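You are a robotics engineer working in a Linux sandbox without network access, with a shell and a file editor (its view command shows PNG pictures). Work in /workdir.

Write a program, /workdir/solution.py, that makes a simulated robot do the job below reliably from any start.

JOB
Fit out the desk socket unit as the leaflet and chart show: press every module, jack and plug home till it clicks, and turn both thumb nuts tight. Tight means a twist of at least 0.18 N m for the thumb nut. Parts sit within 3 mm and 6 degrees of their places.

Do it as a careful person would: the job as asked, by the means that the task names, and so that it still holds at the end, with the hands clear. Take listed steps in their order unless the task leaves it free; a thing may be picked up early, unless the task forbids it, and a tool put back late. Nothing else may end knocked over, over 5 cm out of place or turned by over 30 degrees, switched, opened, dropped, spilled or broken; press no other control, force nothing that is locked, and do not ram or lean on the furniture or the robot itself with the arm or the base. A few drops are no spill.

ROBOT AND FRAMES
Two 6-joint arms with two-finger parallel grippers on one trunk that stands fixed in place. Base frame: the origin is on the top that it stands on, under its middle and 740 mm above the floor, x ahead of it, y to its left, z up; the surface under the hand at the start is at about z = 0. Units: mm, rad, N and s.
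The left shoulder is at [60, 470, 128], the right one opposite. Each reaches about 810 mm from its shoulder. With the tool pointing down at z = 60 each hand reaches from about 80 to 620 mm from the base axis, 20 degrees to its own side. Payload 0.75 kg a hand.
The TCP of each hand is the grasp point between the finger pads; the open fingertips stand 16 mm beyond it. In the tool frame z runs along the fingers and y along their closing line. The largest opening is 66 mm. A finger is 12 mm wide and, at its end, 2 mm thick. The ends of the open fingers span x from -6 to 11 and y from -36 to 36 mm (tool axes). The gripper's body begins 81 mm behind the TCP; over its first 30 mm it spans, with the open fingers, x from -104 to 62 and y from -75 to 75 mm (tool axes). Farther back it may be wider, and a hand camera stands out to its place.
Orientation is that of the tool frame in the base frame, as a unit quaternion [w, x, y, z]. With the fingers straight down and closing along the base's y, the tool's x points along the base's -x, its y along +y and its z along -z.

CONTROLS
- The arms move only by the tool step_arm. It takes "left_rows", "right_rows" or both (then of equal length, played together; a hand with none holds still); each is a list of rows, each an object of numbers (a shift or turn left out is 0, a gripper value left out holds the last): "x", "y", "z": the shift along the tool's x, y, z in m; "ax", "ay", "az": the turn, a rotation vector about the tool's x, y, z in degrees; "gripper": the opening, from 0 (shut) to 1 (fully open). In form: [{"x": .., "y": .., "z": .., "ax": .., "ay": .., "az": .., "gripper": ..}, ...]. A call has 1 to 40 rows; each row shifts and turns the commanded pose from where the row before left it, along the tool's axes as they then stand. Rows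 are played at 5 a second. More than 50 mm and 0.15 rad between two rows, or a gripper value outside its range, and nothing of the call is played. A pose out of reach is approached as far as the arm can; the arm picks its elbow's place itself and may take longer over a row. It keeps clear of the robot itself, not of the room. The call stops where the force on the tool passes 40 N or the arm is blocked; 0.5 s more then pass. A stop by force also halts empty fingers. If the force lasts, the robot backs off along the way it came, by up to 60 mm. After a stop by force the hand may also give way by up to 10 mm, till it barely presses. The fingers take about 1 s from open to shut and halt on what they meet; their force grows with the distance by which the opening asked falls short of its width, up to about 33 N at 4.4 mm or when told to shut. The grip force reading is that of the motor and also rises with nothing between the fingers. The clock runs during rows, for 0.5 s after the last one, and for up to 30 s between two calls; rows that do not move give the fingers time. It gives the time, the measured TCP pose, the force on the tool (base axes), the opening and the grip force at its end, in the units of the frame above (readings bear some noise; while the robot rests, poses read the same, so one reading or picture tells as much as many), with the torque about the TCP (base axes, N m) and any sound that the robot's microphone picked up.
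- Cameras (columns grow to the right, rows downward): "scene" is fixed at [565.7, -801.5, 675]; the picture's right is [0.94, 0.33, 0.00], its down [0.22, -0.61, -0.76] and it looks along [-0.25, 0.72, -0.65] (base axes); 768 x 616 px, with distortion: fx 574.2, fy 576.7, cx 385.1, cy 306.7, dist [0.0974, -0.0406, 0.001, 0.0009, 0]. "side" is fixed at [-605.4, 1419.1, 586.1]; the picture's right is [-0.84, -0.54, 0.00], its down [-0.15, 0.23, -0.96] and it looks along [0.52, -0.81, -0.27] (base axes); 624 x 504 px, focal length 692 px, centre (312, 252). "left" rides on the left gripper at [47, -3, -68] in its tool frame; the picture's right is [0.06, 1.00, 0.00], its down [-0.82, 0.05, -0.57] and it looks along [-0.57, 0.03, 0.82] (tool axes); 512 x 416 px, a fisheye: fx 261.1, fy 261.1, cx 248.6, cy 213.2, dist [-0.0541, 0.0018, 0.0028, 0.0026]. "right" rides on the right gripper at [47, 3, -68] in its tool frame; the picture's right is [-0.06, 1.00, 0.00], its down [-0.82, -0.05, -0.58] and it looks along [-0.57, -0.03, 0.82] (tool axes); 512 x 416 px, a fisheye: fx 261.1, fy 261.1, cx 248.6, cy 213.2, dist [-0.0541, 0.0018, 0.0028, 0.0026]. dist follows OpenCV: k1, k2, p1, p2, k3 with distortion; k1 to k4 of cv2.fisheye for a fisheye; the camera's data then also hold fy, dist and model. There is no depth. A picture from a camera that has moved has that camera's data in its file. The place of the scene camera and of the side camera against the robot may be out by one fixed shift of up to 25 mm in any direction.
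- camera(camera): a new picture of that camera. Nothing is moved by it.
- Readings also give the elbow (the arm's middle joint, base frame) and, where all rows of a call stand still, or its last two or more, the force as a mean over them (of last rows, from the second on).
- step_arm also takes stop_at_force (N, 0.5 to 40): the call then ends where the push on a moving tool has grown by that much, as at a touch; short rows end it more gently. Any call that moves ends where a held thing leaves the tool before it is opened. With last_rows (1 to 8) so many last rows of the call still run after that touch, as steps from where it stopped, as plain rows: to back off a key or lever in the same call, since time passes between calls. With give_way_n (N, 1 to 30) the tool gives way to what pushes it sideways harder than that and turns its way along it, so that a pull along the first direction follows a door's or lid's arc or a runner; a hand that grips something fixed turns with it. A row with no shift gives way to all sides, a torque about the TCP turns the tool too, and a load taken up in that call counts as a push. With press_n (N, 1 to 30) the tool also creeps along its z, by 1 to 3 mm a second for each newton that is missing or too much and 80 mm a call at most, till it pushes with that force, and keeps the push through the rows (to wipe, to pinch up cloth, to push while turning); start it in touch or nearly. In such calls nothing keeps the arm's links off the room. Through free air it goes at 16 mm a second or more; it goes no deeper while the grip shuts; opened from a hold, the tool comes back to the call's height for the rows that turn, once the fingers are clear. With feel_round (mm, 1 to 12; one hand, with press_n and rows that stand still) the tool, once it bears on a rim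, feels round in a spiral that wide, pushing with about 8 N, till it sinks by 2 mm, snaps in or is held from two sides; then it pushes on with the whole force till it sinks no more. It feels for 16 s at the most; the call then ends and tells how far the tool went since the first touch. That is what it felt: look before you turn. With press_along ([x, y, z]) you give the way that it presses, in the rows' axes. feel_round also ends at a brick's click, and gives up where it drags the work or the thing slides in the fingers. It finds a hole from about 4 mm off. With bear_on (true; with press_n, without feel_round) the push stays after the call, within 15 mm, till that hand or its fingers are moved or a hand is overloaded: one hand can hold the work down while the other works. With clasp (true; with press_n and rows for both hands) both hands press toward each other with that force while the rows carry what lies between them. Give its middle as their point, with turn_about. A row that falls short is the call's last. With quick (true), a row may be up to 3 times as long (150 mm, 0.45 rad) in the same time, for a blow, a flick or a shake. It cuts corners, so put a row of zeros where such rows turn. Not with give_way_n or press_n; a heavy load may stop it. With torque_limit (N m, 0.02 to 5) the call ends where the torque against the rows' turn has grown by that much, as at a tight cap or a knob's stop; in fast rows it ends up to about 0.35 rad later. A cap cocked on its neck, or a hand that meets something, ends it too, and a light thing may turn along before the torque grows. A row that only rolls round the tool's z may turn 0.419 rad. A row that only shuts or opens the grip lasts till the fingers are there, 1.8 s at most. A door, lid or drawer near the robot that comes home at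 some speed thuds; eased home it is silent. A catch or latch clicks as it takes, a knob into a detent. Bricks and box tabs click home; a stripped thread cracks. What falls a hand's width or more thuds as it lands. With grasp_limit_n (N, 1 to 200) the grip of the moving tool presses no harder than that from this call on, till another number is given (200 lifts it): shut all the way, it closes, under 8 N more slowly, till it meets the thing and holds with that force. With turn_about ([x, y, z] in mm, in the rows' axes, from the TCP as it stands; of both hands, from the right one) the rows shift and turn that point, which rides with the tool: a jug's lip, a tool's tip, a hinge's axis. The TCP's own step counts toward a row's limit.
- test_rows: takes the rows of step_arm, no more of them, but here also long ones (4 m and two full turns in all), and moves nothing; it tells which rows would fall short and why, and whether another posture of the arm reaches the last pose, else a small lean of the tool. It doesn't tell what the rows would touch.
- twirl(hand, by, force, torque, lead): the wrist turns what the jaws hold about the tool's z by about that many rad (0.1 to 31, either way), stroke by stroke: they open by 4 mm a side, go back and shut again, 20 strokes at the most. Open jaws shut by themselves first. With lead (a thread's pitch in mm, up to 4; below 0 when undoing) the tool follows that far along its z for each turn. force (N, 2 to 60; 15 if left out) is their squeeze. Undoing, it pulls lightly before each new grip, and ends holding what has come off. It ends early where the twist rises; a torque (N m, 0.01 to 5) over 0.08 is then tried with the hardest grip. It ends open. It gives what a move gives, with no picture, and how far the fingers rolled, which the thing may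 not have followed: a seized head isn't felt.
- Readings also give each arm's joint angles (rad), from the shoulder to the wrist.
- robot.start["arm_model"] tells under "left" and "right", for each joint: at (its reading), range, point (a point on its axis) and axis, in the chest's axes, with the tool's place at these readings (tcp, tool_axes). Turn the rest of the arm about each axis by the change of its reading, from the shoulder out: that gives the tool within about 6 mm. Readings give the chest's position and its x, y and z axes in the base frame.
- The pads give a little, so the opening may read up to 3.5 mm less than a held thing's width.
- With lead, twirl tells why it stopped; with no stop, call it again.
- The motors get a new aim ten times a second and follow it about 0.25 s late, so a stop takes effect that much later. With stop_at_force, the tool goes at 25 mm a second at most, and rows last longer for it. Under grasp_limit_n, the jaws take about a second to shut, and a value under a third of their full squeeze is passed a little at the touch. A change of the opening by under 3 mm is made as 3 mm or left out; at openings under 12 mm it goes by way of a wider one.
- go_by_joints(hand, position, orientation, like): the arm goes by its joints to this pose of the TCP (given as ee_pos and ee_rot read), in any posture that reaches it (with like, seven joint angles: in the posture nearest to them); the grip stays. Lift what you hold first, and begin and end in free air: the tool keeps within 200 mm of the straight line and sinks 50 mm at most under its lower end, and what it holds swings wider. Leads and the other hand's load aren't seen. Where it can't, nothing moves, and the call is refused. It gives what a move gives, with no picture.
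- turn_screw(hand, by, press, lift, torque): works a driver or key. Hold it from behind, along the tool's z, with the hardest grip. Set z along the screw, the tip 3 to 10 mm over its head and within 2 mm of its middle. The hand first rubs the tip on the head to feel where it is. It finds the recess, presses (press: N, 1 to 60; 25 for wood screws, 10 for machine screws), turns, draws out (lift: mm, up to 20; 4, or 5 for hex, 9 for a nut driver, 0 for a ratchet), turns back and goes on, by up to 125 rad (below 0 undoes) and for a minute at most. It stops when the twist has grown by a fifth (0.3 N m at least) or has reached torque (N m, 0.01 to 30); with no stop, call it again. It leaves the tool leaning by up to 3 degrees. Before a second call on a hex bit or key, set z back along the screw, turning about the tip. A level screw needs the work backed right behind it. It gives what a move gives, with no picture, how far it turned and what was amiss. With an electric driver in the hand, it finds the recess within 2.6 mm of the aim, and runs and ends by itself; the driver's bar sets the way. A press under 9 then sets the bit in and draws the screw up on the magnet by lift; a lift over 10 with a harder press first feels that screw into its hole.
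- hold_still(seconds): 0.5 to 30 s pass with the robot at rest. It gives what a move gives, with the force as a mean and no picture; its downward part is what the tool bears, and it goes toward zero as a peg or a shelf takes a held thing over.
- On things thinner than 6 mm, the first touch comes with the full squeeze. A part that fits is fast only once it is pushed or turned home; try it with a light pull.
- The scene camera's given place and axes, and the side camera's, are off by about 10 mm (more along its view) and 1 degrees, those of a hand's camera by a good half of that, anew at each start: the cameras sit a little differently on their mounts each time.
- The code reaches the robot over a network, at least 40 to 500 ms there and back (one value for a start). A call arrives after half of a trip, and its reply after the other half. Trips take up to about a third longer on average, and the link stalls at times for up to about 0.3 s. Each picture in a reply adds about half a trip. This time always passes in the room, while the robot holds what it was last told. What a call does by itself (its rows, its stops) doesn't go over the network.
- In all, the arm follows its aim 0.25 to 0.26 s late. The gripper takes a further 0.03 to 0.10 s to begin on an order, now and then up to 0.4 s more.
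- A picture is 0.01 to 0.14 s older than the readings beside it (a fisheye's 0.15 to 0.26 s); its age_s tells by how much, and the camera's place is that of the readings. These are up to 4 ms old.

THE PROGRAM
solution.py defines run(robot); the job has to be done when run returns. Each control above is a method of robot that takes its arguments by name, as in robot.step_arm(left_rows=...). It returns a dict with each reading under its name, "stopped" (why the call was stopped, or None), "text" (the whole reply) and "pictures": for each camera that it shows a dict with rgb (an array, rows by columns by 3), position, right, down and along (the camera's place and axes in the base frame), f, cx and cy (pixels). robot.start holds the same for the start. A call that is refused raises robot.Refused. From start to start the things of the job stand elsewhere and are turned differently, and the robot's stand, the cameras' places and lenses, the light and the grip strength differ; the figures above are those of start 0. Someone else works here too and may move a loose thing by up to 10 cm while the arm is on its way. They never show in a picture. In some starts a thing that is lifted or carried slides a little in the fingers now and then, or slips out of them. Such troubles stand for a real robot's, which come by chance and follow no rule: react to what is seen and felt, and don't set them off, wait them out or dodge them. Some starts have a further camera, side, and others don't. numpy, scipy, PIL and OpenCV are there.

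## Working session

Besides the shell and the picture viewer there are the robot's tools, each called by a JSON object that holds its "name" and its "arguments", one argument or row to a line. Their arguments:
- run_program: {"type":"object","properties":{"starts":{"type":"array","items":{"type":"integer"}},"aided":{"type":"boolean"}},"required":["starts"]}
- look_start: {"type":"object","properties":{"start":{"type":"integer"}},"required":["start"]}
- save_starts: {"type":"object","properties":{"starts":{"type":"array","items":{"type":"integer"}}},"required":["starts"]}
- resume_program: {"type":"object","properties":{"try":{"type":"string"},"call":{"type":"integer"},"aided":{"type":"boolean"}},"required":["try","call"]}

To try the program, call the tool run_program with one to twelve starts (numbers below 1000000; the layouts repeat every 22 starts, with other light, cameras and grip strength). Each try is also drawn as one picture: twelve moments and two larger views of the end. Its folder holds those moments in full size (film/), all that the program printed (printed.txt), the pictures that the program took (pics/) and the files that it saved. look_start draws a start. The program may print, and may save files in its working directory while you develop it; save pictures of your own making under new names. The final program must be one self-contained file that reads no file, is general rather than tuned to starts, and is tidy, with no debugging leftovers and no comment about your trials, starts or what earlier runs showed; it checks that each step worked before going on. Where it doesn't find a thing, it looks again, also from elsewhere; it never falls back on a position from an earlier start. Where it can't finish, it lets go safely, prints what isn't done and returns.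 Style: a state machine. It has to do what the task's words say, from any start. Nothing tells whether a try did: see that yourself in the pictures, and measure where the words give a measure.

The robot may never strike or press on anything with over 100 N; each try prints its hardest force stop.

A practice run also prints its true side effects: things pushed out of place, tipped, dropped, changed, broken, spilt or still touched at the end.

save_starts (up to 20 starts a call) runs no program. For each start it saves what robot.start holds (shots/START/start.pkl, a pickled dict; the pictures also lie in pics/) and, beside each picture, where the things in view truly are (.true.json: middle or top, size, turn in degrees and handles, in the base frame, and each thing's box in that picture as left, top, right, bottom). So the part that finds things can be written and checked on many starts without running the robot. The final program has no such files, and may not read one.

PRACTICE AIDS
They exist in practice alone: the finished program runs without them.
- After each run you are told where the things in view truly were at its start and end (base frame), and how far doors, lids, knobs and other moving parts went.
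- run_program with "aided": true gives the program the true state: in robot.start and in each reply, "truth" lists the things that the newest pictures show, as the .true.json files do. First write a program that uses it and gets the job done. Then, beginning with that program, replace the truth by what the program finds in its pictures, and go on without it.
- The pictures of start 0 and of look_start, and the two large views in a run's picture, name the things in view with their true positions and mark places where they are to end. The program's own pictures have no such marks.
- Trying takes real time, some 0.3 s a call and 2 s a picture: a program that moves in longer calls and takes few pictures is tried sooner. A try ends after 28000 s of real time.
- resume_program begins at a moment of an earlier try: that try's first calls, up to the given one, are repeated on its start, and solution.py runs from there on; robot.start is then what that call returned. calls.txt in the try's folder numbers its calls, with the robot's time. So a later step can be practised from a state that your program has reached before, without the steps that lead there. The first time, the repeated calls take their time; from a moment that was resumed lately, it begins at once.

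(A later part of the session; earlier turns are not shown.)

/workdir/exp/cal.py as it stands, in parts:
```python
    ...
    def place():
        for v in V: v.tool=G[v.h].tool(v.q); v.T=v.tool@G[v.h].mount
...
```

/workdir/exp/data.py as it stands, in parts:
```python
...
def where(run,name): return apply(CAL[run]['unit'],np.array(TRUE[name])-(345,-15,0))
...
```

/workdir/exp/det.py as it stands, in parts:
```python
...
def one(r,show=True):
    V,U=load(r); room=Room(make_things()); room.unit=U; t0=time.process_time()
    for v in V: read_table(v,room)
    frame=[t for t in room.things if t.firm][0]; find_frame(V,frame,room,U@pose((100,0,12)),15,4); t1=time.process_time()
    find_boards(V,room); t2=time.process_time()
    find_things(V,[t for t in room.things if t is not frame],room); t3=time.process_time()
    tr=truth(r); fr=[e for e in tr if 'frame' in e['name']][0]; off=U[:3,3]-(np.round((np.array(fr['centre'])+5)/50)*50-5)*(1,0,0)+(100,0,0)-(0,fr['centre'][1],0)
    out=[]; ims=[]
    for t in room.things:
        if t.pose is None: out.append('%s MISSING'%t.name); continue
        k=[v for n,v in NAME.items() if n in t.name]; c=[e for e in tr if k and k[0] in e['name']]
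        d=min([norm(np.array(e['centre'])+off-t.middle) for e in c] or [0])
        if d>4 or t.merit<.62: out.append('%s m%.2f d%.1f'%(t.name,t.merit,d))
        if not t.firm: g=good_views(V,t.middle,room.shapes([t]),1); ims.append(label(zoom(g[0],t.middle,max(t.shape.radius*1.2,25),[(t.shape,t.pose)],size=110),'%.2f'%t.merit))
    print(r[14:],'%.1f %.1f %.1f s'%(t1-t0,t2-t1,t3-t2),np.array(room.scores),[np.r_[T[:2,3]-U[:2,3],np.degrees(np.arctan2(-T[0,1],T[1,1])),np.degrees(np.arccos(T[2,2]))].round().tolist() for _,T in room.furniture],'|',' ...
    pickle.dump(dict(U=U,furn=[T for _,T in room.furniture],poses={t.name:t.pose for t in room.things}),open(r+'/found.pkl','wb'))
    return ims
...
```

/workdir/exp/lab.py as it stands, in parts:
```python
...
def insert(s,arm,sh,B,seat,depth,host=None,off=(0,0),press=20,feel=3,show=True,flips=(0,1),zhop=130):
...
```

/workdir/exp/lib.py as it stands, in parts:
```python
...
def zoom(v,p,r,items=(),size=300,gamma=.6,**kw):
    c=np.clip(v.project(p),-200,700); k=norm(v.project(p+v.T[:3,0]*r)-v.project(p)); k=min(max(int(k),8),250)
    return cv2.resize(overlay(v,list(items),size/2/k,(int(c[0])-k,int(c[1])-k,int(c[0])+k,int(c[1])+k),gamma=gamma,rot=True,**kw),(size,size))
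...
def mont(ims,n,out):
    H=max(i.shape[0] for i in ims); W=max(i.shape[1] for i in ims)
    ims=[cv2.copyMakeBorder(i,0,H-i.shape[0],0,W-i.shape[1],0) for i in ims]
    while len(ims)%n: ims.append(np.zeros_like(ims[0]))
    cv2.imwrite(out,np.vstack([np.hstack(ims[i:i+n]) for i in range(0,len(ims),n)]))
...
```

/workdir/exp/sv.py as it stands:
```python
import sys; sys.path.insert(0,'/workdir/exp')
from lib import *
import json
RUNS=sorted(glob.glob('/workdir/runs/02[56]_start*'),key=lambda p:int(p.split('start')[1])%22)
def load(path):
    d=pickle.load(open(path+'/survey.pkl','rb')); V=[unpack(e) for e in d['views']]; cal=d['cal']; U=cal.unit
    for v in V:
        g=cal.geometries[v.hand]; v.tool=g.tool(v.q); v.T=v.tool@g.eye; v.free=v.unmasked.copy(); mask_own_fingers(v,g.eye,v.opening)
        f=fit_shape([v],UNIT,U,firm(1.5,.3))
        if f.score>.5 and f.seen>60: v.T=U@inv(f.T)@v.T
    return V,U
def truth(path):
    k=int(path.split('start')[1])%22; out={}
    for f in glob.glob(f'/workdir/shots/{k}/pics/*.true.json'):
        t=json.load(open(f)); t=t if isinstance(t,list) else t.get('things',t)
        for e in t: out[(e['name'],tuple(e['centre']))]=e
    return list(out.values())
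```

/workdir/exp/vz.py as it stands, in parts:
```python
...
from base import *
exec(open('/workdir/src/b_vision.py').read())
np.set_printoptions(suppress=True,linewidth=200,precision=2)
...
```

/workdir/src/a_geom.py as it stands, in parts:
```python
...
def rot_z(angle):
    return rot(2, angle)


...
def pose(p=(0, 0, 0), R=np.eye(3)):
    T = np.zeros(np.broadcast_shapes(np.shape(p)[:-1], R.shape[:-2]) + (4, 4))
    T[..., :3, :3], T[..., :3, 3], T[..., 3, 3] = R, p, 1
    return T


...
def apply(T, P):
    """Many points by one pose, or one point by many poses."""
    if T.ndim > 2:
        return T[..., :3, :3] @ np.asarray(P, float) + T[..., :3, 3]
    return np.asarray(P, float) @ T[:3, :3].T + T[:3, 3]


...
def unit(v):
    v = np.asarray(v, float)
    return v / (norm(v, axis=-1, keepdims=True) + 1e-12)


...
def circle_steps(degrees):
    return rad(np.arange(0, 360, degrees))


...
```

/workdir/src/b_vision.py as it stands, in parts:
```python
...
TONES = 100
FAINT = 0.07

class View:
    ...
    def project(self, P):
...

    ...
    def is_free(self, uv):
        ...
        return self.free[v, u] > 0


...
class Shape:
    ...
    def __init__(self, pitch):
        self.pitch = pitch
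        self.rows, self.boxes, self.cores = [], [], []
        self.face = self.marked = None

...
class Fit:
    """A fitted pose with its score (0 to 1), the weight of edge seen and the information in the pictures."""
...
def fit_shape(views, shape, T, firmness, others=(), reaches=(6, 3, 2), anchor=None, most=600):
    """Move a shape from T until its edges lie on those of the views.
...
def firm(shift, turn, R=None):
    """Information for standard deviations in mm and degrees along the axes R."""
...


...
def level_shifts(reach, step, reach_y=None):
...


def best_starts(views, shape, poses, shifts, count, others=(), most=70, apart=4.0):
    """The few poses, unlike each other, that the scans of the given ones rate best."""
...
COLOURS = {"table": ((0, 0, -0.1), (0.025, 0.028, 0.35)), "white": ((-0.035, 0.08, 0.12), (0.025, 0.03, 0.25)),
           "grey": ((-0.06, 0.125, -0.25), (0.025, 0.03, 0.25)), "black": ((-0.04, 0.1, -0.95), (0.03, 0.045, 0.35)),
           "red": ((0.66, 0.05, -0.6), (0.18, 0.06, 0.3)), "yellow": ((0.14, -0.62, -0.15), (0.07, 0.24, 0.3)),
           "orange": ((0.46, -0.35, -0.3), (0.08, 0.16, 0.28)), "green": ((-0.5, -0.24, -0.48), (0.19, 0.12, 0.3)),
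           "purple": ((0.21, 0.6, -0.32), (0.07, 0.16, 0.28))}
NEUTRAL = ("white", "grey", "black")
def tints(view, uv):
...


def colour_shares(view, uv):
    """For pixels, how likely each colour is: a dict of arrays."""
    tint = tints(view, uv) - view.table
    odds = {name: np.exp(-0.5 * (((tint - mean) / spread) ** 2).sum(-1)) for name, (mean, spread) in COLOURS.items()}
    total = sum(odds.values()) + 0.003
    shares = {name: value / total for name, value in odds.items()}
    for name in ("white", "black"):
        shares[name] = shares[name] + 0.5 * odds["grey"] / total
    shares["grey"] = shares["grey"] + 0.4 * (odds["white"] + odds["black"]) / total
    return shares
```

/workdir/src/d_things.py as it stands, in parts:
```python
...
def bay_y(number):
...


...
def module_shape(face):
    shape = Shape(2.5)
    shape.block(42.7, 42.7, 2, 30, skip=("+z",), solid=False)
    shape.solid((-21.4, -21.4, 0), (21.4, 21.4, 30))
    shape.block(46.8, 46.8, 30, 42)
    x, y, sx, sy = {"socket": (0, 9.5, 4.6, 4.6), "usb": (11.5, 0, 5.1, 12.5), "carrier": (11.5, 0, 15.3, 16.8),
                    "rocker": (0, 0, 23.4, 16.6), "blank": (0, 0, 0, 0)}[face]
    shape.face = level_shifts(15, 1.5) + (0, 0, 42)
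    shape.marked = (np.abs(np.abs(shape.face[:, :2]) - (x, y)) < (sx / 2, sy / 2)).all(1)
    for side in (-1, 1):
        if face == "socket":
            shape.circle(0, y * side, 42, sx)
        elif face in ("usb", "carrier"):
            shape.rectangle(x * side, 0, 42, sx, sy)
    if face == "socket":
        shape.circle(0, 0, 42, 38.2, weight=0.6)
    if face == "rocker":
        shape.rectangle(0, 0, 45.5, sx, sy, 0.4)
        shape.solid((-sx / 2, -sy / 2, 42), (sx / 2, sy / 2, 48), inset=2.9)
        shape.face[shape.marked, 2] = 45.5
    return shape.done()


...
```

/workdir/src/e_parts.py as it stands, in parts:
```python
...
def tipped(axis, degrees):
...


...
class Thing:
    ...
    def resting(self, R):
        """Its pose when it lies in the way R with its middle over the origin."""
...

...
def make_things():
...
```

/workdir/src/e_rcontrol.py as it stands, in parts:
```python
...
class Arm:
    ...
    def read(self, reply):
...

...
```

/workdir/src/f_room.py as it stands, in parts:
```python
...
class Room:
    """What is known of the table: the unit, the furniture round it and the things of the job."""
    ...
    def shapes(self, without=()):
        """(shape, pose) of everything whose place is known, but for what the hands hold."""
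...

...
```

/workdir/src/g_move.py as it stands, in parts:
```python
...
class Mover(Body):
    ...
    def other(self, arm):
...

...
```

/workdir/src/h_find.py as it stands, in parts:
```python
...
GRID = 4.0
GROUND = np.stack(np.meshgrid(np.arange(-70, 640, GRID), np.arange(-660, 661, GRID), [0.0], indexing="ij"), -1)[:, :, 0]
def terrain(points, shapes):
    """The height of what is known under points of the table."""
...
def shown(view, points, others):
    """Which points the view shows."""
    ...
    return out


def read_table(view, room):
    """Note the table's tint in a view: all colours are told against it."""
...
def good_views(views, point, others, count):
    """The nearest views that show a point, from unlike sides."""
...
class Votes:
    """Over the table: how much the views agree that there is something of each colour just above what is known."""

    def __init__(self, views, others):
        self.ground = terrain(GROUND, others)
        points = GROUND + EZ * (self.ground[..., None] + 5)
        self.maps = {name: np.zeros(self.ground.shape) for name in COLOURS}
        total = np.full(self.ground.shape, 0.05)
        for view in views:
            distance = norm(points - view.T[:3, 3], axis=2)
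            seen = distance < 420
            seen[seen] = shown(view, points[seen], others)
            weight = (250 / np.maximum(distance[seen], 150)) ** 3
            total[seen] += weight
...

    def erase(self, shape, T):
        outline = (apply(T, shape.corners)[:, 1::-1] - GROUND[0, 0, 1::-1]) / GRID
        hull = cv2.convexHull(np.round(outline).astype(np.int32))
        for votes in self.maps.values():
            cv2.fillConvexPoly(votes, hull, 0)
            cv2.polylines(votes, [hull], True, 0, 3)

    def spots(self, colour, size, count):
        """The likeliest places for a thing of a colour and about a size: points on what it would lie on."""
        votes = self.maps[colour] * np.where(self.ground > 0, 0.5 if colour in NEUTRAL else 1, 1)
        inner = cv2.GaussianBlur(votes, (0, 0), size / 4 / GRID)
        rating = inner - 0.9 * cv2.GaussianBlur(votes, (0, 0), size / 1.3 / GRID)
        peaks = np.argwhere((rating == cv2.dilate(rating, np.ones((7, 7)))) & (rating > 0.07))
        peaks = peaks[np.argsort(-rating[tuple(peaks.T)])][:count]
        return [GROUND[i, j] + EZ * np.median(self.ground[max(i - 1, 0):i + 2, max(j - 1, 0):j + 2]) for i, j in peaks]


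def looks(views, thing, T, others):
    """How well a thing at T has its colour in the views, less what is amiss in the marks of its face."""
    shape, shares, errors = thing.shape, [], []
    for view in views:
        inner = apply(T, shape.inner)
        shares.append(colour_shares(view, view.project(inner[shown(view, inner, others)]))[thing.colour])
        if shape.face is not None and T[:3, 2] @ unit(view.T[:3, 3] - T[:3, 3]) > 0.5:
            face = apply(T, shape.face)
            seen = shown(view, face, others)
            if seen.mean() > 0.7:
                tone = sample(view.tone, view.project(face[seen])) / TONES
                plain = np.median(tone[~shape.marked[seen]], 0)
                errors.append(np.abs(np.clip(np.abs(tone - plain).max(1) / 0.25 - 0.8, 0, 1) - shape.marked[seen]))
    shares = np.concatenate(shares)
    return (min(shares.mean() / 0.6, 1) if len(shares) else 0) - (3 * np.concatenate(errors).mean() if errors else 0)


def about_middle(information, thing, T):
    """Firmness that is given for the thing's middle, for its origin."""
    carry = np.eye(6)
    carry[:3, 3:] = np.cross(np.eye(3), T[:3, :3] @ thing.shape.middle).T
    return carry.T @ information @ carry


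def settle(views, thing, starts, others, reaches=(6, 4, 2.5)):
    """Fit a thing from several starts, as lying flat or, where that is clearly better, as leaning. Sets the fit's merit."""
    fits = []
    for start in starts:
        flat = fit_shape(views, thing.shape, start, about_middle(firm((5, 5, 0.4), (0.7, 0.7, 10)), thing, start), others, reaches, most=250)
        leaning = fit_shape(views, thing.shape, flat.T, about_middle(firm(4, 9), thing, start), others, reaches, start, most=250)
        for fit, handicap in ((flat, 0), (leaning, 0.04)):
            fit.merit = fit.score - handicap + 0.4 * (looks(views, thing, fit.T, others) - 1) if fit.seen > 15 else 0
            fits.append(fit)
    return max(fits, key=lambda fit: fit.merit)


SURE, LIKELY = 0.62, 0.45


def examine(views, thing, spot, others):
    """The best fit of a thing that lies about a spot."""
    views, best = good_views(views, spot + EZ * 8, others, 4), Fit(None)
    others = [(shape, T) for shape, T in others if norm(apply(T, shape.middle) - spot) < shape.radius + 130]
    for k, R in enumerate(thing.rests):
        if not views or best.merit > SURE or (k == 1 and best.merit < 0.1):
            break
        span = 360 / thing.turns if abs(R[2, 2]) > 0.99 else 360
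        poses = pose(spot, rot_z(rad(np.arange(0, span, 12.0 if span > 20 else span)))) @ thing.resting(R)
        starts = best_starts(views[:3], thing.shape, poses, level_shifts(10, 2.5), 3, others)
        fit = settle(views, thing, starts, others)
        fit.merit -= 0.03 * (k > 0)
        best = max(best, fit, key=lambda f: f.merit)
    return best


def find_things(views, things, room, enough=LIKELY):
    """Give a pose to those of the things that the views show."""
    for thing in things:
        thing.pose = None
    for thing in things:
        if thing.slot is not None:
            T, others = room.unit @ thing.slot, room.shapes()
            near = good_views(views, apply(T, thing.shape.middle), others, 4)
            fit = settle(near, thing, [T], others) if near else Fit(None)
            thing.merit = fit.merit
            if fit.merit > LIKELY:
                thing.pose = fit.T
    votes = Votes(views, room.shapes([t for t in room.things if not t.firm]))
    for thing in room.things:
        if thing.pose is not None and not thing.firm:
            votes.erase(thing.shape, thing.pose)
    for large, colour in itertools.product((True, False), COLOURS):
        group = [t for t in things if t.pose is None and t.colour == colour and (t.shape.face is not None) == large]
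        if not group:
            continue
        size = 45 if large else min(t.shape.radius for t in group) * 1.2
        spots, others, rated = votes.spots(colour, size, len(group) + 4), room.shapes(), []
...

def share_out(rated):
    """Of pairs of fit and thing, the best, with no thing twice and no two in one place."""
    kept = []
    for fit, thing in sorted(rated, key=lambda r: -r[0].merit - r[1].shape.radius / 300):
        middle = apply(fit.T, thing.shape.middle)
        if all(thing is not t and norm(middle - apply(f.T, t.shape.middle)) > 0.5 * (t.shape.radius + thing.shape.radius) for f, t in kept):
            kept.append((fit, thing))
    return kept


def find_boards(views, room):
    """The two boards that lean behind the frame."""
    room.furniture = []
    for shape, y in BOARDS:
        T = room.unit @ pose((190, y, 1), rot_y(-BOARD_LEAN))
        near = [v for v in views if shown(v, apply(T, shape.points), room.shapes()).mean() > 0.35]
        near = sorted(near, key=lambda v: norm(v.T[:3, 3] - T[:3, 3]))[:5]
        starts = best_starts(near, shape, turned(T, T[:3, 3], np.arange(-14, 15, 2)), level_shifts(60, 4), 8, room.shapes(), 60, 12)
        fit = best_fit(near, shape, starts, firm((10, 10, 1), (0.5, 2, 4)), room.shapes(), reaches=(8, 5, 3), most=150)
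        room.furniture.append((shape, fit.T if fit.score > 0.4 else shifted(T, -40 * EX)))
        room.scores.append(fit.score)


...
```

```bash
cd /workdir; python - <<'EOF'
p='/workdir/src/b_vision.py'; s=open(p).read()
s=s.replace("FAINT = 0.07","FAINT = 0.045")
open(p,'w').write(s)
p='/workdir/src/d_things.py'; s=open(p).read()
s=s.replace('''    shape.face = level_shifts(15, 1.5) + (0, 0, 42)
    shape.marked = (np.abs(np.abs(shape.face[:, :2]) - (x, y)) < (sx / 2, sy / 2)).all(1)
''','''    grid = level_shifts(15, 1.2) + (0, 0, 42)
    beyond = (np.abs(np.abs(grid[:, :2]) - (x, y)) - (sx / 2, sy / 2)).max(1)
    shape.face, shape.marked = grid[np.abs(beyond - 0.3) > 1.5], beyond[np.abs(beyond - 0.3) > 1.5] < 0
''')
open(p,'w').write(s)
p='/workdir/src/h_find.py'; s=open(p).read()
s=s.replace("np.abs(tone - plain).max(1) / 0.25 - 0.8","(np.abs(tone - plain).max(1) - 0.25) / 0.15").replace("shares.mean() / 0.6","shares.mean() / 0.45")
a=s.index('SURE, LIKELY'); b=s.index('def share_out')
s=s[:a]+'''SURE, LIKELY = 0.62, 0.45


def examine(views, thing, spot, others, rests):
    """The best fit of a thing that lies about a spot in one of some ways."""
    views, best = good_views(views, spot + EZ * 8, others, 4), Fit(None)
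    others = [(shape, T) for shape, T in others if norm(apply(T, shape.middle) - spot) < shape.radius + 130]
    for R in rests if views else ():
        span = 360 / thing.turns if abs(R[2, 2]) > 0.99 else 360
        poses = pose(spot, rot_z(rad(np.arange(0, span, 12.0 if span > 20 else span)))) @ thing.resting(R)
        fit = settle(views, thing, best_starts(views[:3], thing.shape, poses, level_shifts(10, 2.5), 3, others, 100), others)
        fit.merit -= 0.03 * (R is not thing.rests[0])
        best = max(best, fit, key=lambda f: f.merit)
    return best


def find_things(views, things, room):
    """Give a pose to those of the things that the views show: first as they usually lie, then any other way."""
    for thing in things:
        thing.pose, thing.merit = None, 0.0
    votes = Votes(views, room.shapes([t for t in room.things if not t.firm]))
    for thing in things:
        if thing.slot is not None:
            T, others = room.unit @ thing.slot, room.shapes()
            fit = settle(good_views(views, apply(T, thing.shape.middle), others, 4), thing, [T], others)
            if fit.merit > SURE - 0.1:
                thing.pose, thing.merit = fit.T, max(fit.merit, SURE)
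    for usual, large, colour in itertools.product((True, False), (True, False), COLOURS):
        group = [t for t in things if t.merit < SURE and t.colour == colour and (t.shape.face is not None) == large]
        if not group:
            continue
        taken = [(t.shape, t.pose) for t in room.things if t.pose is not None and not t.firm and t not in group]
        spots = votes.spots(colour, 45 if large else min(t.shape.radius for t in group) * 1.2, len(group) + 3 * usual + 1, taken)
        others, rated = room.shapes(group), [(t.merit, t.pose, t) for t in group if t.pose is not None]
        for spot in spots:
            fits = [examine(views, t, spot, others, t.rests[:1] if usual else t.rests[1:]) for t in group]
            rated += [(fit.merit, fit.T, t) for fit, t in zip(fits, group) if fit.merit > LIKELY]
            if sum(merit > SURE for merit, _, _ in share_out(rated)) == len(group):
                break
        for thing in group:
            thing.pose, thing.merit = None, 0.0
        for merit, T, thing in share_out(rated):
            thing.pose, thing.merit = T, merit
        DBG.append(rated)


DBG = []


'''+s[b:]
a=s.index('def share_out'); b=s.index('def find_boards')
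s=s[:a]+'''def share_out(rated):
    """Of (merit, pose, thing), the best, with no thing twice and no two in one place."""
    kept = []
    for merit, T, thing in sorted(rated, key=lambda r: -r[0] - r[2].shape.radius / 300):
        middle = apply(T, thing.shape.middle)
        if all(thing is not t and norm(middle - apply(S, t.shape.middle)) > 0.5 * (t.shape.radius + thing.shape.radius) for _, S, t in kept):
            kept.append((merit, T, thing))
    return kept


'''+s[b:]
a=s.index('    def erase'); b=s.index('        inner = cv2.GaussianBlur(votes')
s=s[:a]+'''    def spots(self, colour, size, count, taken):
        """The likeliest places, apart from those taken, for a thing of a colour and about a size: points on what it would lie on."""
        votes = self.maps[colour] * np.where(self.ground > 0, 0.5 if colour in NEUTRAL else 1, 1)
        for shape, T in taken:
            hull = cv2.convexHull(np.round((apply(T, shape.corners)[:, 1::-1] - GROUND[0, 0, 1::-1]) / GRID).astype(np.int32))
            cv2.fillConvexPoly(votes, hull, 0)
            cv2.polylines(votes, [hull], True, 0, 3)
'''+s[b:]
open(p,'w').write(s)
p='/workdir/exp/det.py'; s=open(p).read()
s=s.replace("if not t.firm: g=good_views(V,t.middle,room.shapes([t]),1); ims","""wrong=[m for R in DBG for m,T,th in R if th is t and norm(apply(T,t.shape.middle)-t.middle)>15 and 'nut' not in t.name]
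        if wrong and max(wrong)>t.merit-.1: out.append('%s %.2f rival %.2f'%(t.name,t.merit,max(wrong)))
        g=good_views(V,t.middle,room.shapes([t]),1)
        if g and not t.firm and (d>4 or t.merit<.62 or 'plug' in t.name): ims""").replace("'%.2f'%t.merit))","'%s %.2f'%(r[-2:],t.merit)))").replace("t0=time.process_time()","t0=time.process_time(); DBG.clear()")
s=s.replace("np.array(room.scores),[np.r_[T[:2,3]-U[:2,3],np.degrees(np.arctan2(-T[0,1],T[1,1])),np.degrees(np.arccos(T[2,2]))].round().tolist() for _,T in room.furniture],","")
open(p,'w').write(s)
EOF
export OMP_NUM_THREADS=1; python exp/det.py 1 2 25 4 5 & python exp/det.py 28 7 30 10 35; wait; python -c "
import cv2,numpy as np
cv2.imwrite('/workdir/v/a.png',np.vstack([cv2.imread('/workdir/v/det1.png'),cv2.imread('/workdir/v/det28.png')]))"
```

```text
025_start1 0.5 1.7 28.2 s | switch m0.56 d2.5; white socket m0.45 d166.9; charging module m0.54 d2.5; white carrier m0.51 d1.9; blank module MISSING; green jack m0.59 d2.0; orange jack m0.58 d1.3; left nut m0.61 d0.0; right nut m0.57 d0.0; safety plug MISSING; receiver MISSING
026_start28 0.5 1.6 28.7 s | switch MISSING; white socket MISSING; red socket m0.56 d1.3; black carrier m0.57 d2.3; blank module m0.59 d2.4; green jack m0.60 d1.3; right nut m0.60 d0.0; safety plug m0.57 d0.0; receiver m0.56 d1.4; receiver 0.56 rival 0.48
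026_start7 0.4 1.5 27.6 s | switch MISSING; white socket m0.53 d0.8; red socket m0.50 d1.2; black carrier m0.59 d0.5; left nut m0.58 d0.0; right nut m0.55 d0.0; safety plug MISSING; charger m0.61 d0.6; receiver m0.48 d0.7
026_start2 0.3 1.3 44.8 s | switch MISSING; white socket MISSING; red socket m0.50 d0.8; charging module m0.59 d1.2; black carrier m0.60 d0.6; blank module m0.57 d0.9; purple jack m0.61 d0.5; yellow jack m0.59 d0.6; orange jack m0.55 d1.5; left nut m0.55 d0.0; right nut m0.52 d0.0; safety plug m0.61 d0.0; charger MISSING; receiver m0.48 d0.9; receiver 0.48 rival 0.47
026_start30 0.5 1.7 39.1 s | switch MISSING; white socket m0.46 d2.9; red socket m0.50 d3.5; charging module m0.57 d1.4; black carrier m0.48 d3.8; white carrier MISSING; blank module m0.54 d3.3; green jack m0.60 d2.8; yellow jack m0.62 d1.1; orange jack m0.60 d2.3; right nut m0.51 d0.0; safety plug m0.56 d0.0; charger m0.57 d3.3; receiver MISSING
026_start25 0.4 1.6 35.6 s | switch MISSING; white socket m0.61 d1.9; red socket m0.58 d0.9; black carrier m0.58 d1.6; blank module m0.60 d1.9; purple jack m0.61 d0.5; yellow jack m0.62 d0.7; left nut m0.54 d0.0; right nut m0.51 d0.0; safety plug m0.59 d0.0; charger m0.59 d0.5; receiver m0.53 d0.6; receiver 0.53 rival 0.47
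026_start10 0.3 1.1 29.4 s | switch MISSING; white socket m0.55 d2.6; red socket m0.59 d2.8; charging module m0.60 d2.9; black carrier m0.57 d2.8; white carrier m0.53 d2.8; purple jack m0.49 d1.7; yellow jack m0.57 d2.0; left nut m0.62 d0.0; right nut m0.59 d0.0; safety plug m0.52 d0.0; receiver m0.51 d591.4; receiver 0.51 rival 0.47
026_start4 0.4 1.4 34.5 s | switch MISSING; white socket MISSING; red socket m0.57 d1.1; charging module m0.57 d0.6; white carrier MISSING; blank module m0.54 d1.8; purple jack m0.53 d1.4; green jack m0.59 d1.7; yellow jack m0.54 d1.9; orange jack m0.47 d1.3; right nut m0.60 d0.0; safety plug m0.60 d0.0; receiver m0.58 d1.6
026_start35 0.3 1.1 31.5 s | switch MISSING; white socket m0.52 d0.8; red socket m0.55 d0.9; black carrier m0.61 d1.1; white carrier m0.57 d1.8; blank module m0.56 d2.0; blank module 0.56 rival 0.48; purple jack m0.55 d1.7; yellow jack m0.52 d1.3; right nut m0.50 d0.0; safety plug m0.56 d0.0; charger m0.59 d1.4; receiver m0.46 d1.5; receiver 0.46 rival 0.46
025_start5 0.4 1.5 22.6 s | switch m0.56 d0.5; white socket MISSING; red socket m0.58 d1.1; black carrier m0.54 d0.5; blank module m0.58 d0.7; left nut m0.55 d0.0; right nut m0.52 d0.0; safety plug m0.58 d0.0; charger m0.62 d0.8; charger 0.62 rival 0.54; receiver m0.59 d0.4
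```

View /workdir/v/a.png

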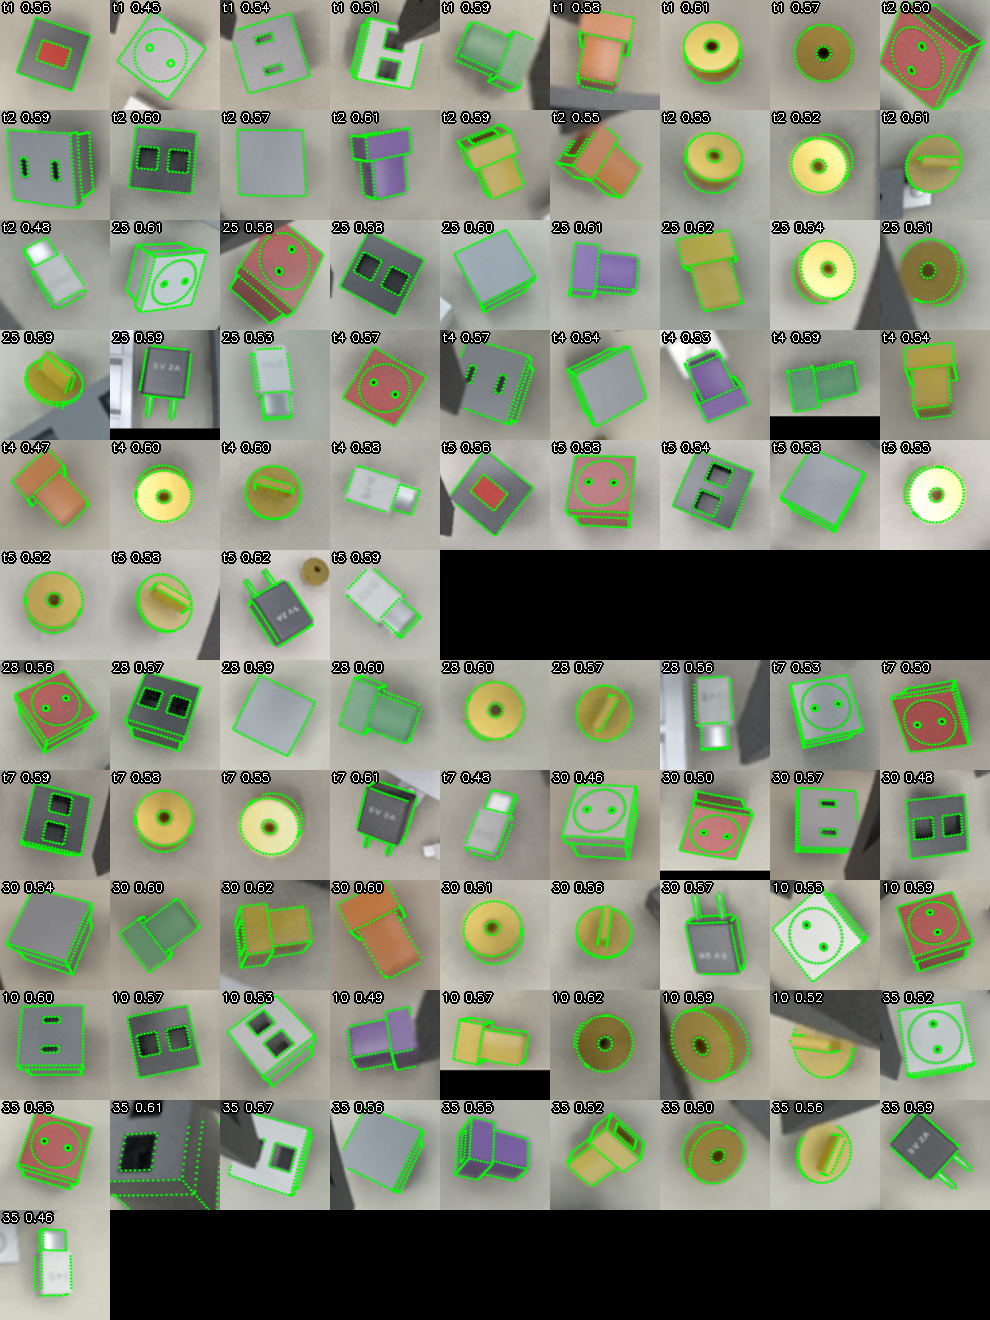

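```bash
cd /workdir; python - <<'EOF'
p='/workdir/src/h_find.py'; s=open(p).read()
a=s.index('def looks'); b=s.index('def about_middle')
s=s[:a]+'''def face_error(view, shape, T, others):
    """How far the holes and marks of a module's face are from what the view shows, and how much the view counts."""
    squareness = T[:3, 2] @ unit(view.T[:3, 3] - apply(T, shape.face[0]))
    if squareness < 0.5:
        return 0.0, 0.0
    seen = shown(view, apply(T, shape.face), others)
    if seen.mean() < 0.7:
        return 0.0, 0.0
    tint = tints(view, view.project(apply(T, shape.face[seen])))
    off = tint - np.median(tint[~shape.marked[seen]], 0)
    marked = np.clip((np.maximum(-off[:, 2], off[:, 0]) - 0.25) / 0.15, 0, 1)
    return np.abs(marked - shape.marked[seen]).mean(), squareness ** 8


def merit_of(views, thing, T, others):
    """How well a thing at T explains the views (0 to 1): by its edges, its colour inside and not outside, and its face."""
    shape, merits, weights, faces = thing.shape, [0.0], [3.0], [(0.0, 0.01)]
    for view in views:
        own = fit_shape([view], shape, T, firm(0.7, 0.2), others, reaches=(3,), most=200)
        inner = apply(own.T, shape.inner)
        inner = view.project(inner[shown(view, inner, others)])
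        if own.seen < 8 or len(inner) < 10:
            continue
        outline = view.project(apply(own.T, shape.corners))
        ways = rot_z(circle_steps(10))[:, :2, 0]
        ring = outline[(outline @ ways.T).argmax(0)] + 3.5 * ways
        ring = np.concatenate([ring * k + np.roll(ring, 1, 0) * (1 - k) for k in (0.2, 0.5, 0.8)])
        inside, outside = (colour_shares(view, uv)[thing.colour] for uv in (inner, ring))
        merits.append(0.5 * own.score + 0.5 * min(inside.mean() / 0.5, 1) - 0.25 * (outside * view.is_free(ring)).mean())
        weights.append(own.seen)
        if shape.face is not None:
            faces.append(face_error(view, shape, own.T, others))
    errors, counts = np.transpose(faces)
    return np.average(merits, weights=weights) - 1.5 * np.average(errors, weights=counts)


'''+s[b:]
a=s.index('def settle'); b=s.index('def examine')
s=s[:a]+'''def settle(views, thing, starts, others, reaches=(6, 4, 2.5)):
    """Fit a thing from several starts, as lying flat or, where that is clearly better, as leaning. Sets the fit's merit."""
    fits = []
    for start in starts:
        flat = fit_shape(views, thing.shape, start, about_middle(firm((5, 5, 0.4), (0.7, 0.7, 10)), thing, start), others, reaches, most=200)
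        leaning = fit_shape(views, thing.shape, flat.T, about_middle(firm(4, 9), thing, start), others, reaches, start, most=200)
        fit = leaning if leaning.score > flat.score + 0.04 else flat
        fit.merit = merit_of(views, thing, fit.T, others) - 0.02 * (fit is leaning)
        fits.append(fit)
    return max(fits, key=lambda fit: fit.merit)


SURE, LIKELY = 0.7, 0.5


'''+s[b:]
open(p,'w').write(s)
p='/workdir/exp/det.py'; s=open(p).read()
s=s.replace(".62",".72").replace(" or 'plug' in t.name","")
open(p,'w').write(s)
EOF
cat > exp/det.sh <<'EOF'
export OMP_NUM_THREADS=1; cd /workdir; rm -f v/det*.png; python exp/det.py 1 2 25 4 5 & python exp/det.py 28 7 30 10 35; wait; python -c "
import cv2,glob,numpy as np
cv2.imwrite('/workdir/v/a.png',np.vstack([cv2.imread(f) for f in glob.glob('/workdir/v/det*.png')]))"
EOF
bash exp/det.sh
```

```text
026_start28 0.4 1.6 12.8 s | white socket m0.60 d155.9; white socket 0.60 rival 0.56; blank module MISSING; top frame m0.71 d1.0; video dongle m0.70 d0.8
025_start1 0.4 1.5 15.3 s | white socket m0.63 d166.9; white socket 0.63 rival 0.60; blank module MISSING; top frame m0.71 d0.3; receiver m0.59 d156.9; receiver 0.59 rival 0.57
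026_start7 0.3 1.0 10.1 s | switch m0.68 d3.1; safety plug m0.57 d0.0; safety plug 0.57 rival 0.62; video dongle m0.70 d0.3
026_start2 0.3 1.0 15.4 s | switch m0.71 d1.5; white socket m0.69 d354.3; blank module m0.58 d488.4; blank module 0.58 rival 0.60; charger m0.59 d610.8; charger 0.59 rival 0.57; video dongle m0.70 d0.8
026_start30 0.3 1.0 10.1 s | switch m0.63 d291.4; switch 0.63 rival 0.58; black carrier m0.52 d290.2; black carrier 0.52 rival 0.64; top frame m0.71 d0.7; video dongle m0.70 d1.1
026_start25 0.3 1.0 9.4 s | switch m0.70 d2.9
026_start10 0.3 1.1 8.2 s | switch m0.67 d1.7; black carrier m0.70 d2.8
026_start4 0.3 1.0 9.4 s | white carrier m0.59 d444.0; white carrier 0.59 rival 0.54; top frame m0.68 d0.4
026_start35 0.3 1.1 6.7 s | switch m0.70 d0.6; video dongle m0.70 d0.4
025_start5 0.3 1.0 10.5 s | white socket m0.60 d10.3; white socket 0.60 rival 0.56; black carrier m0.66 d1.1; black carrier 0.66 rival 0.57; top frame m0.72 d0.6; video dongle m0.71 d0.4
```

```bash
cd /workdir; cat > exp/dbg.py <<'EOF'
import sys; sys.path.insert(0,'/workdir/exp')
from sv import *
def dbg(cases):
  ims=[]
  for k,name,p in cases:
    r=[r for r in RUNS if r.endswith('start%d'%k)][0]
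    V,U=load(r); room=Room(make_things()); room.unit=U
    for v in V: read_table(v,room)
    d=pickle.load(open(r+'/found.pkl','rb')); room.furniture=[(b[0],T) for b,T in zip(BOARDS,d['furn'])]
    fr=[t for t in room.things if t.firm][0]; fr.pose=d['poses']['top frame']
    t=[t for t in room.things if t.name==name][0]; spot=np.r_[p,0.][:3]; o=room.shapes()
    votes=Votes(V,o); sp=votes.spots(t.colour,45 if t.shape.face is not None else t.shape.radius*1.2,12,[])
    near=[(i,(s-spot).round()) for i,s in enumerate(sp) if norm(s-spot)<30]
    f=examine(V,t,spot,o,t.rests[:2] if name=='charger' else t.rests[:1]); W=good_views(V,spot+8*EZ,o,4)
    print(k,name,'spots',near,'%.2f %.2f'%(f.score,f.merit),[('%.2f'%merit_of([v],t,f.T,o),np.round(face_error(v,t.shape,f.T,o),2).tolist() if t.shape.face is not None else '') for v in W],apply(f.T,t.shape.middle)-spot)
    ims+=[zoom(v,apply(f.T,t.shape.middle),max(t.shape.radius*1.2,25),[(t.shape,f.T)],size=130) for v in (W*4)[:4]]
  mont(ims,8,'/workdir/v/a.png')
if __name__=='__main__': dbg(eval(sys.argv[1]))
EOF
python exp/dbg.py "[(28,'white socket',(289,299)),(1,'white socket',(293,339)),(2,'white socket',(128,-15)),(5,'white socket',(13,163)),(30,'switch',(275,-157)),(7,'switch',(131,-194)),(4,'white carrier',(83,323)),(2,'charger',(282,-15)),(1,'receiver',(349,-100,4)),(5,'black carrier',(119,-283))]"
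```

```text
28 white socket spots [(0, array([ 1., 25.,  0.]))] 0.62 0.82 [('0.82', [0.0, 0.8]), ('0.79', [0.0, 0.14]), ('0.83', [0.0, 0.07]), ('0.81', [0.0, 0.06])] [-1.96  3.7  21.  ]
1 white socket spots [(1, array([13., 21.,  0.]))] 0.49 0.78 [('0.75', [0.0, 0.61]), ('0.79', [0.0, 0.13]), ('0.74', [0.0, 0.11]), ('0.79', [0.0, 0.05])] [ 0.3   0.57 21.46]
2 white socket spots [(0, array([-22.,  -5.,   0.]))] 0.54 0.79 [('0.76', [0.0, 0.62]), ('0.76', [0.0, 0.24]), ('0.82', [0.0, 0.13]), ('0.78', [0.0, 0.01])] [-1.06 -0.98 20.92]
5 white socket spots [(0, array([-15.,   1.,   0.]))] 0.56 0.79 [('0.81', [0.0, 0.35]), ('0.81', [0.0, 0.13]), ('0.69', [0.0, 0.0]), ('0.77', [0.0, 0.01])] [ 6.22  1.58 20.87]
30 switch spots [(5, array([-5., -3.,  0.]))] 0.49 0.58 [('0.44', [0.03, 0.64]), ('0.71', [0.04, 0.25]), ('0.53', [0.09, 0.5]), ('0.54', [0.12, 0.03])] [-1.56  1.91 24.08]
7 switch spots [(0, array([ 3., -2.,  0.]))] 0.51 0.64 [('0.61', [0.09, 0.38]), ('0.68', [0.12, 0.27]), ('0.65', [0.0, 0.0]), ('0.87', [0.0, 0.0])] [-0.44 -2.02 23.57]
4 white carrier spots [(4, array([-17.,  -7.,   0.]))] 0.47 0.76 [('0.76', [0.0, 0.93]), ('0.75', [0.0, 0.07]), ('0.75', [0.0, 0.02]), ('0.73', [0.0, 0.0])] [-0.52 -0.32 21.75]
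2 charger spots [(1, array([12., -5.,  0.]))] 0.29 0.57 [('0.55', ''), ('0.55', ''), ('0.52', ''), ('0.59', '')] [ 0.05  1.   11.31]
1 receiver spots [] 0.65 0.72 [('0.76', ''), ('0.76', ''), ('0.57', ''), ('0.77', '')] [-0.31  0.03  5.09]
5 black carrier spots [(1, array([ 3., -1.,  0.]))] 0.62 0.65 [('0.60', [0.19, 0.72]), ('0.86', [0.0, 0.33]), ('0.78', [0.02, 0.02]), ('0.75', [0.0, 0.0])] [ 6.55  1.61 20.93]
```

View /workdir/v/a.png

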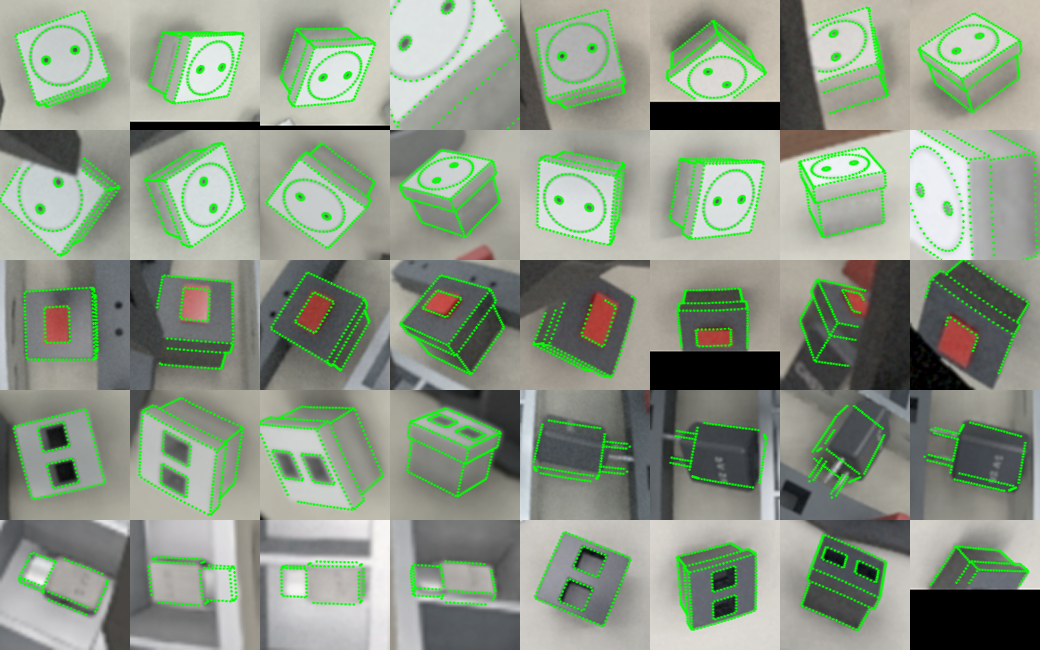

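```bash
cd /workdir; python - <<'EOF'
p='/workdir/src/b_vision.py'; s=open(p).read()
a=s.index('    for name in ("white", "black"):')
s=s[:a]+'''    plain = sum(shares[name] for name in NEUTRAL)
    return {name: 0.45 * plain + 0.55 * share if name in NEUTRAL else share for name, share in shares.items()}
'''
open(p,'w').write(s)
p='/workdir/src/h_find.py'; s=open(p).read()
s=s.replace("min(inside.mean() / 0.5, 1)","min(inside.mean() / 0.6, 1)")
s=s.replace('''    """Over the table: how much the views agree that there is something of each colour just above what is known."""

    def __init__(self, views, others):
        self.ground = terrain(GROUND, others)
        points = GROUND + EZ * (self.ground[..., None] + 5)''','''    """Over the table: how much the views agree that there is something of each colour at a height above what is known."""

    def __init__(self, views, others, height):
        self.ground = terrain(GROUND, others)
        points = GROUND + EZ * (self.ground[..., None] + height)''')
a=s.index('def examine'); b=s.index('DBG = []')
s=s[:a]+'''LEANS = [np.eye(3)] + [tipped(axis, degrees) for axis in (0, 1) for degrees in (-12, 12)]


def examine(views, thing, spot, others, usual):
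    """The best fit of a thing that lies about a spot, in its usual way or else in any other."""
    views, best, shape = good_views(views, spot + EZ * 12, others, 4), Fit(None), thing.shape
    others = [(s, T) for s, T in others if norm(apply(T, s.middle) - spot) < s.radius + 130]
    for R in (thing.rests[:1] if usual else thing.rests) if views else ():
        span = 360 / thing.turns if abs(R[2, 2]) > 0.99 else 360
        yaws = pose(spot, rot_z(rad(np.arange(0, span, 12.0 if span > 20 else span))))
        poses = [T @ thing.resting(lean @ R) for T in yaws for lean in (LEANS[:1] if usual or shape.face is not None else LEANS)]
        fit = settle(views, thing, best_starts(views[:3], shape, poses, level_shifts(8 + shape.radius / 6, 2.5), 3 if usual else 5, others, 100), others)
        if shape.face is not None and fit.merit > 0:
            fit = max(fit, settle(views, thing, [fit.T @ pose(R=tipped(2, 90))], others), key=lambda f: f.merit)
        fit.merit -= 0.02 * (R is not thing.rests[0])
        best = max(best, fit, key=lambda f: f.merit)
    return best


def find_things(views, things, room, usual, hints=()):
    """Give a pose to those of the things that the views show, where that is better than the one they have."""
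    fixed, votes = room.shapes([t for t in room.things if not t.firm]), {}
    for thing in things:
        if thing.slot is not None:
            T, others = room.unit @ thing.slot, room.shapes([thing])
            fit = settle(good_views(views, apply(T, thing.shape.middle), others, 4), thing, [T], others)
            if fit.merit > SURE - 0.1:
                thing.pose, thing.merit = fit.T, max(fit.merit, SURE)
    for large, colour in itertools.product((True, False), COLOURS):
        group = [t for t in things if t.merit < SURE and t.colour == colour and (t.shape.face is not None) == large]
        if not group:
            continue
        if large not in votes:
            votes[large] = Votes(views, fixed, 36 if large else 6)
        taken = [(t.shape, t.pose) for t in room.things if t.pose is not None and not t.firm and t not in group]
        spots = votes[large].spots(colour, 45 if large else min(t.shape.radius for t in group) * 1.2, len(group) + 3, taken)
        others, rated = room.shapes(group), [(t.merit, t.pose, t) for t in group if t.pose is not None]
        for spot, as_usual in [(spot, True) for spot in hints if not large] + [(spot, usual) for spot in spots]:
            sure = [t for merit, _, t in share_out(rated) if merit > SURE + 0.06]
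            fits = [(examine(views, t, spot, others, as_usual), t) for t in group if t not in sure or len(sure) < len(group)]
            rated += [(fit.merit, fit.T, t) for fit, t in fits if fit.merit > LIKELY]
            if sum(merit > SURE for merit, _, _ in share_out(rated)) == len(group):
                break
        for thing in group:
            thing.pose, thing.merit = None, 0.0
        for merit, T, thing in share_out(rated):
            thing.pose, thing.merit = T, merit
        DBG.append(rated)


'''+s[b:]
s=s.replace('''            sure = [t for merit, _, t in share_out(rated) if merit > SURE + 0.06]
            fits = [(examine(views, t, spot, others, as_usual), t) for t in group if t not in sure or len(sure) < len(group)]
''','''            fits = [(examine(views, t, spot, others, as_usual), t) for t in group]
''')
open(p,'w').write(s)
p='/workdir/exp/det.py'; s=open(p).read()
s=s.replace("find_things(V,[t for t in room.things if t is not frame],room);","L=[t for t in room.things if t is not frame]; find_things(V,L,room,True); find_things(V,[t for t in L if t.merit<SURE],room,False,[apply(U,(0,bay_y(k),4)) for k in range(1,8)]);")
s=s.replace("t.merit<.72","t.merit<.7")
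open(p,'w').write(s)
EOF
bash exp/det.sh
```

```text
026_start28 0.5 1.6 16.4 s | switch m0.59 d274.9; switch 0.59 rival 0.51
025_start1 0.5 1.7 28.4 s | switch m0.62 d929.5; switch 0.62 rival 0.57; receiver m0.68 d1.6
026_start7 0.3 1.3 28.0 s | safety plug m0.60 d0.0; safety plug 0.60 rival 0.62
026_start2 0.4 1.1 19.2 s | switch m0.69 d1.5; charger m0.74 d563.3
026_start30 0.4 1.4 20.7 s | switch m0.67 d289.8; black carrier m0.55 d555.9; black carrier 0.55 rival 0.66
026_start25 0.4 1.5 22.1 s | 
026_start10 0.3 1.2 22.0 s | switch m0.70 d293.2; switch 0.70 rival 0.68; black carrier m0.66 d289.3; black carrier 0.66 rival 0.70
026_start4 0.4 1.5 19.2 s | switch m0.63 d4.6; switch 0.63 rival 0.57; top frame m0.68 d0.4
026_start35 0.3 1.1 13.3 s | switch m0.69 d0.7; switch 0.69 rival 0.59
025_start5 0.3 1.0 22.5 s | switch m0.70 d223.5; switch 0.70 rival 0.62; black carrier m0.60 d198.4; black carrier 0.60 rival 0.69
```

```bash
cd /workdir; python - <<'EOF'
p='/workdir/src/h_find.py'; s=open(p).read()
s=s.replace('''    marked = np.clip((np.maximum(-off[:, 2], off[:, 0]) - 0.25) / 0.15, 0, 1)
    return np.abs(marked - shape.marked[seen]).mean(), squareness ** 8
''','''    red = np.clip((off[:, 0] - 0.25) / 0.15, 0, 1)
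    dark = np.clip((-off[:, 2] - 0.25) / 0.15, 0, 1) * (1 - red)
    marks, others = (red, dark) if shape.rocker else (dark, red)
    return (np.abs(marks - shape.marked[seen]) + others).mean(), squareness ** 8
''')
s=s.replace('''        inside, outside = (colour_shares(view, uv)[thing.colour] for uv in (inner, ring))
''','''        shares, outside = colour_shares(view, inner), colour_shares(view, ring)[thing.colour]
        inside = shares[thing.colour] + shape.rocker * shares["red"]
        if DBG2: print('   %.2f in %.2f out %.2f seen %d'%(own.score,inside.mean(),(outside * view.is_free(ring)).mean(),own.seen),np.median(tints(view,inner)-view.table,0))
''').replace("DBG = []","DBG = []; DBG2 = []")
open(p,'w').write(s)
p='/workdir/src/b_vision.py'; s=open(p).read()
s=s.replace("self.face = self.marked = None","self.face, self.marked, self.rocker = None, None, False")
open(p,'w').write(s)
p='/workdir/src/d_things.py'; s=open(p).read()
s=s.replace("        shape.face[shape.marked, 2] = 45.5\n","        shape.face[shape.marked, 2], shape.rocker = 45.5, True\n")
open(p,'w').write(s)
p='/workdir/exp/dbg.py'; s=open(p).read()
s=s.replace("sp=votes.spots","DBG2.clear(); sp=votes.spots").replace("Votes(V,o)","Votes(V,o,36 if t.shape.face is not None else 6)").replace("    print(k,name","    DBG2.append(1); print(k,name")
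open(p,'w').write(s)
EOF
python exp/dbg.py "[(28,'switch',(239,-363)),(1,'switch',(258,-466)),(30,'switch',(273,-155)),(10,'switch',(61,-232)),(5,'switch',(109,-58)),(4,'switch',(92,-28))]"
```

```text
   0.79 in 0.91 out 0.02 seen 139 [-0.02  0.1  -0.59]
   0.67 in 0.91 out 0.01 seen 165 [-0.02  0.11 -0.84]
   0.59 in 0.82 out 0.01 seen 144 [-0.01  0.05 -0.87]
   0.59 in 0.86 out 0.00 seen 159 [-0.01  0.08 -0.84]
28 switch spots [(6, array([15., 15.,  0.])), (9, array([ 11., -21.,   0.]))] 0.58 0.72 [('0.82', [0.03, 0.43]), ('0.61', [0.14, 0.07]), ('0.53', [0.22, 0.03]), ('0.61', [0.15, 0.03])] [ 2.03 -0.75 23.91]
   0.92 in 0.89 out 0.01 seen 88 [-0.02  0.11 -0.7 ]
   0.70 in 0.81 out 0.00 seen 123 [-0.    0.06 -1.03]
   0.66 in 0.91 out 0.00 seen 128 [-0.02  0.06 -1.1 ]
1 switch spots [(9, array([20.,  2.,  0.]))] 0.65 0.85 [('0.93', [0.0, 0.94]), ('0.74', [0.06, 0.13]), ('0.70', [0.19, 0.01])] [ 2.32 -0.07 23.7 ]
   0.51 in 0.79 out 0.51 seen 129 [ 0.01  0.11 -0.52]
   0.69 in 0.85 out 0.28 seen 124 [-0.03  0.09 -0.57]
   0.60 in 0.92 out 0.45 seen 140 [-0.02  0.11 -0.98]
   0.50 in 0.85 out 0.29 seen 174 [-0.02  0.09 -0.77]
30 switch spots [] 0.49 0.61 [('0.56', [0.03, 0.64]), ('0.71', [0.04, 0.25]), ('0.54', [0.08, 0.5]), ('0.54', [0.12, 0.03])] [ 0.41 -0.11 24.12]
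   0.70 in 0.87 out 0.01 seen 101 [-0.03  0.12 -0.78]
   0.79 in 0.92 out 0.01 seen 143 [-0.03  0.11 -0.77]
   0.59 in 0.88 out 0.00 seen 170 [-0.01  0.07 -0.81]
   0.55 in 0.91 out 0.07 seen 133 [-0.01  0.06 -0.91]
10 switch spots [(1, array([13., 16.,  0.]))] 0.57 0.67 [('0.83', [0.0, 0.0]), ('0.74', [0.1, 0.22]), ('0.59', [0.14, 0.04]), ('0.74', [0.0, 0.0])] [ 0.83 -1.25 23.57]
   0.85 in 0.90 out 0.00 seen 85 [-0.01  0.1  -0.73]
   0.74 in 0.83 out 0.09 seen 172 [-0.01  0.12 -0.79]
   0.49 in 0.93 out 0.28 seen 160 [-0.02  0.07 -0.97]
   0.60 in 0.77 out 0.00 seen 109 [-0.01  0.08 -0.71]
5 switch spots [(7, array([ 17., -10.,   0.]))] 0.57 0.71 [('0.86', [0.01, 0.94]), ('0.66', [0.12, 0.14]), ('0.55', [0.16, 0.01]), ('0.63', [0.11, 0.54])] [ 4.02  0.02 23.52]
   0.67 in 0.73 out 0.00 seen 128 [-0.01  0.1  -0.52]
   0.65 in 0.79 out 0.01 seen 142 [-0.03  0.11 -0.46]
   0.63 in 0.87 out 0.27 seen 150 [-0.03  0.11 -0.72]
   0.67 in 0.85 out 0.01 seen 112 [-0.02  0.1  -0.59]
4 switch spots [(5, array([18., -4.,  0.]))] 0.57 0.76 [('0.74', [0.05, 0.28]), ('0.76', [0.04, 0.15]), ('0.49', [0.17, 0.11]), ('0.81', [0.0, 0.73])] [-0.54 -0.36 24.43]
```

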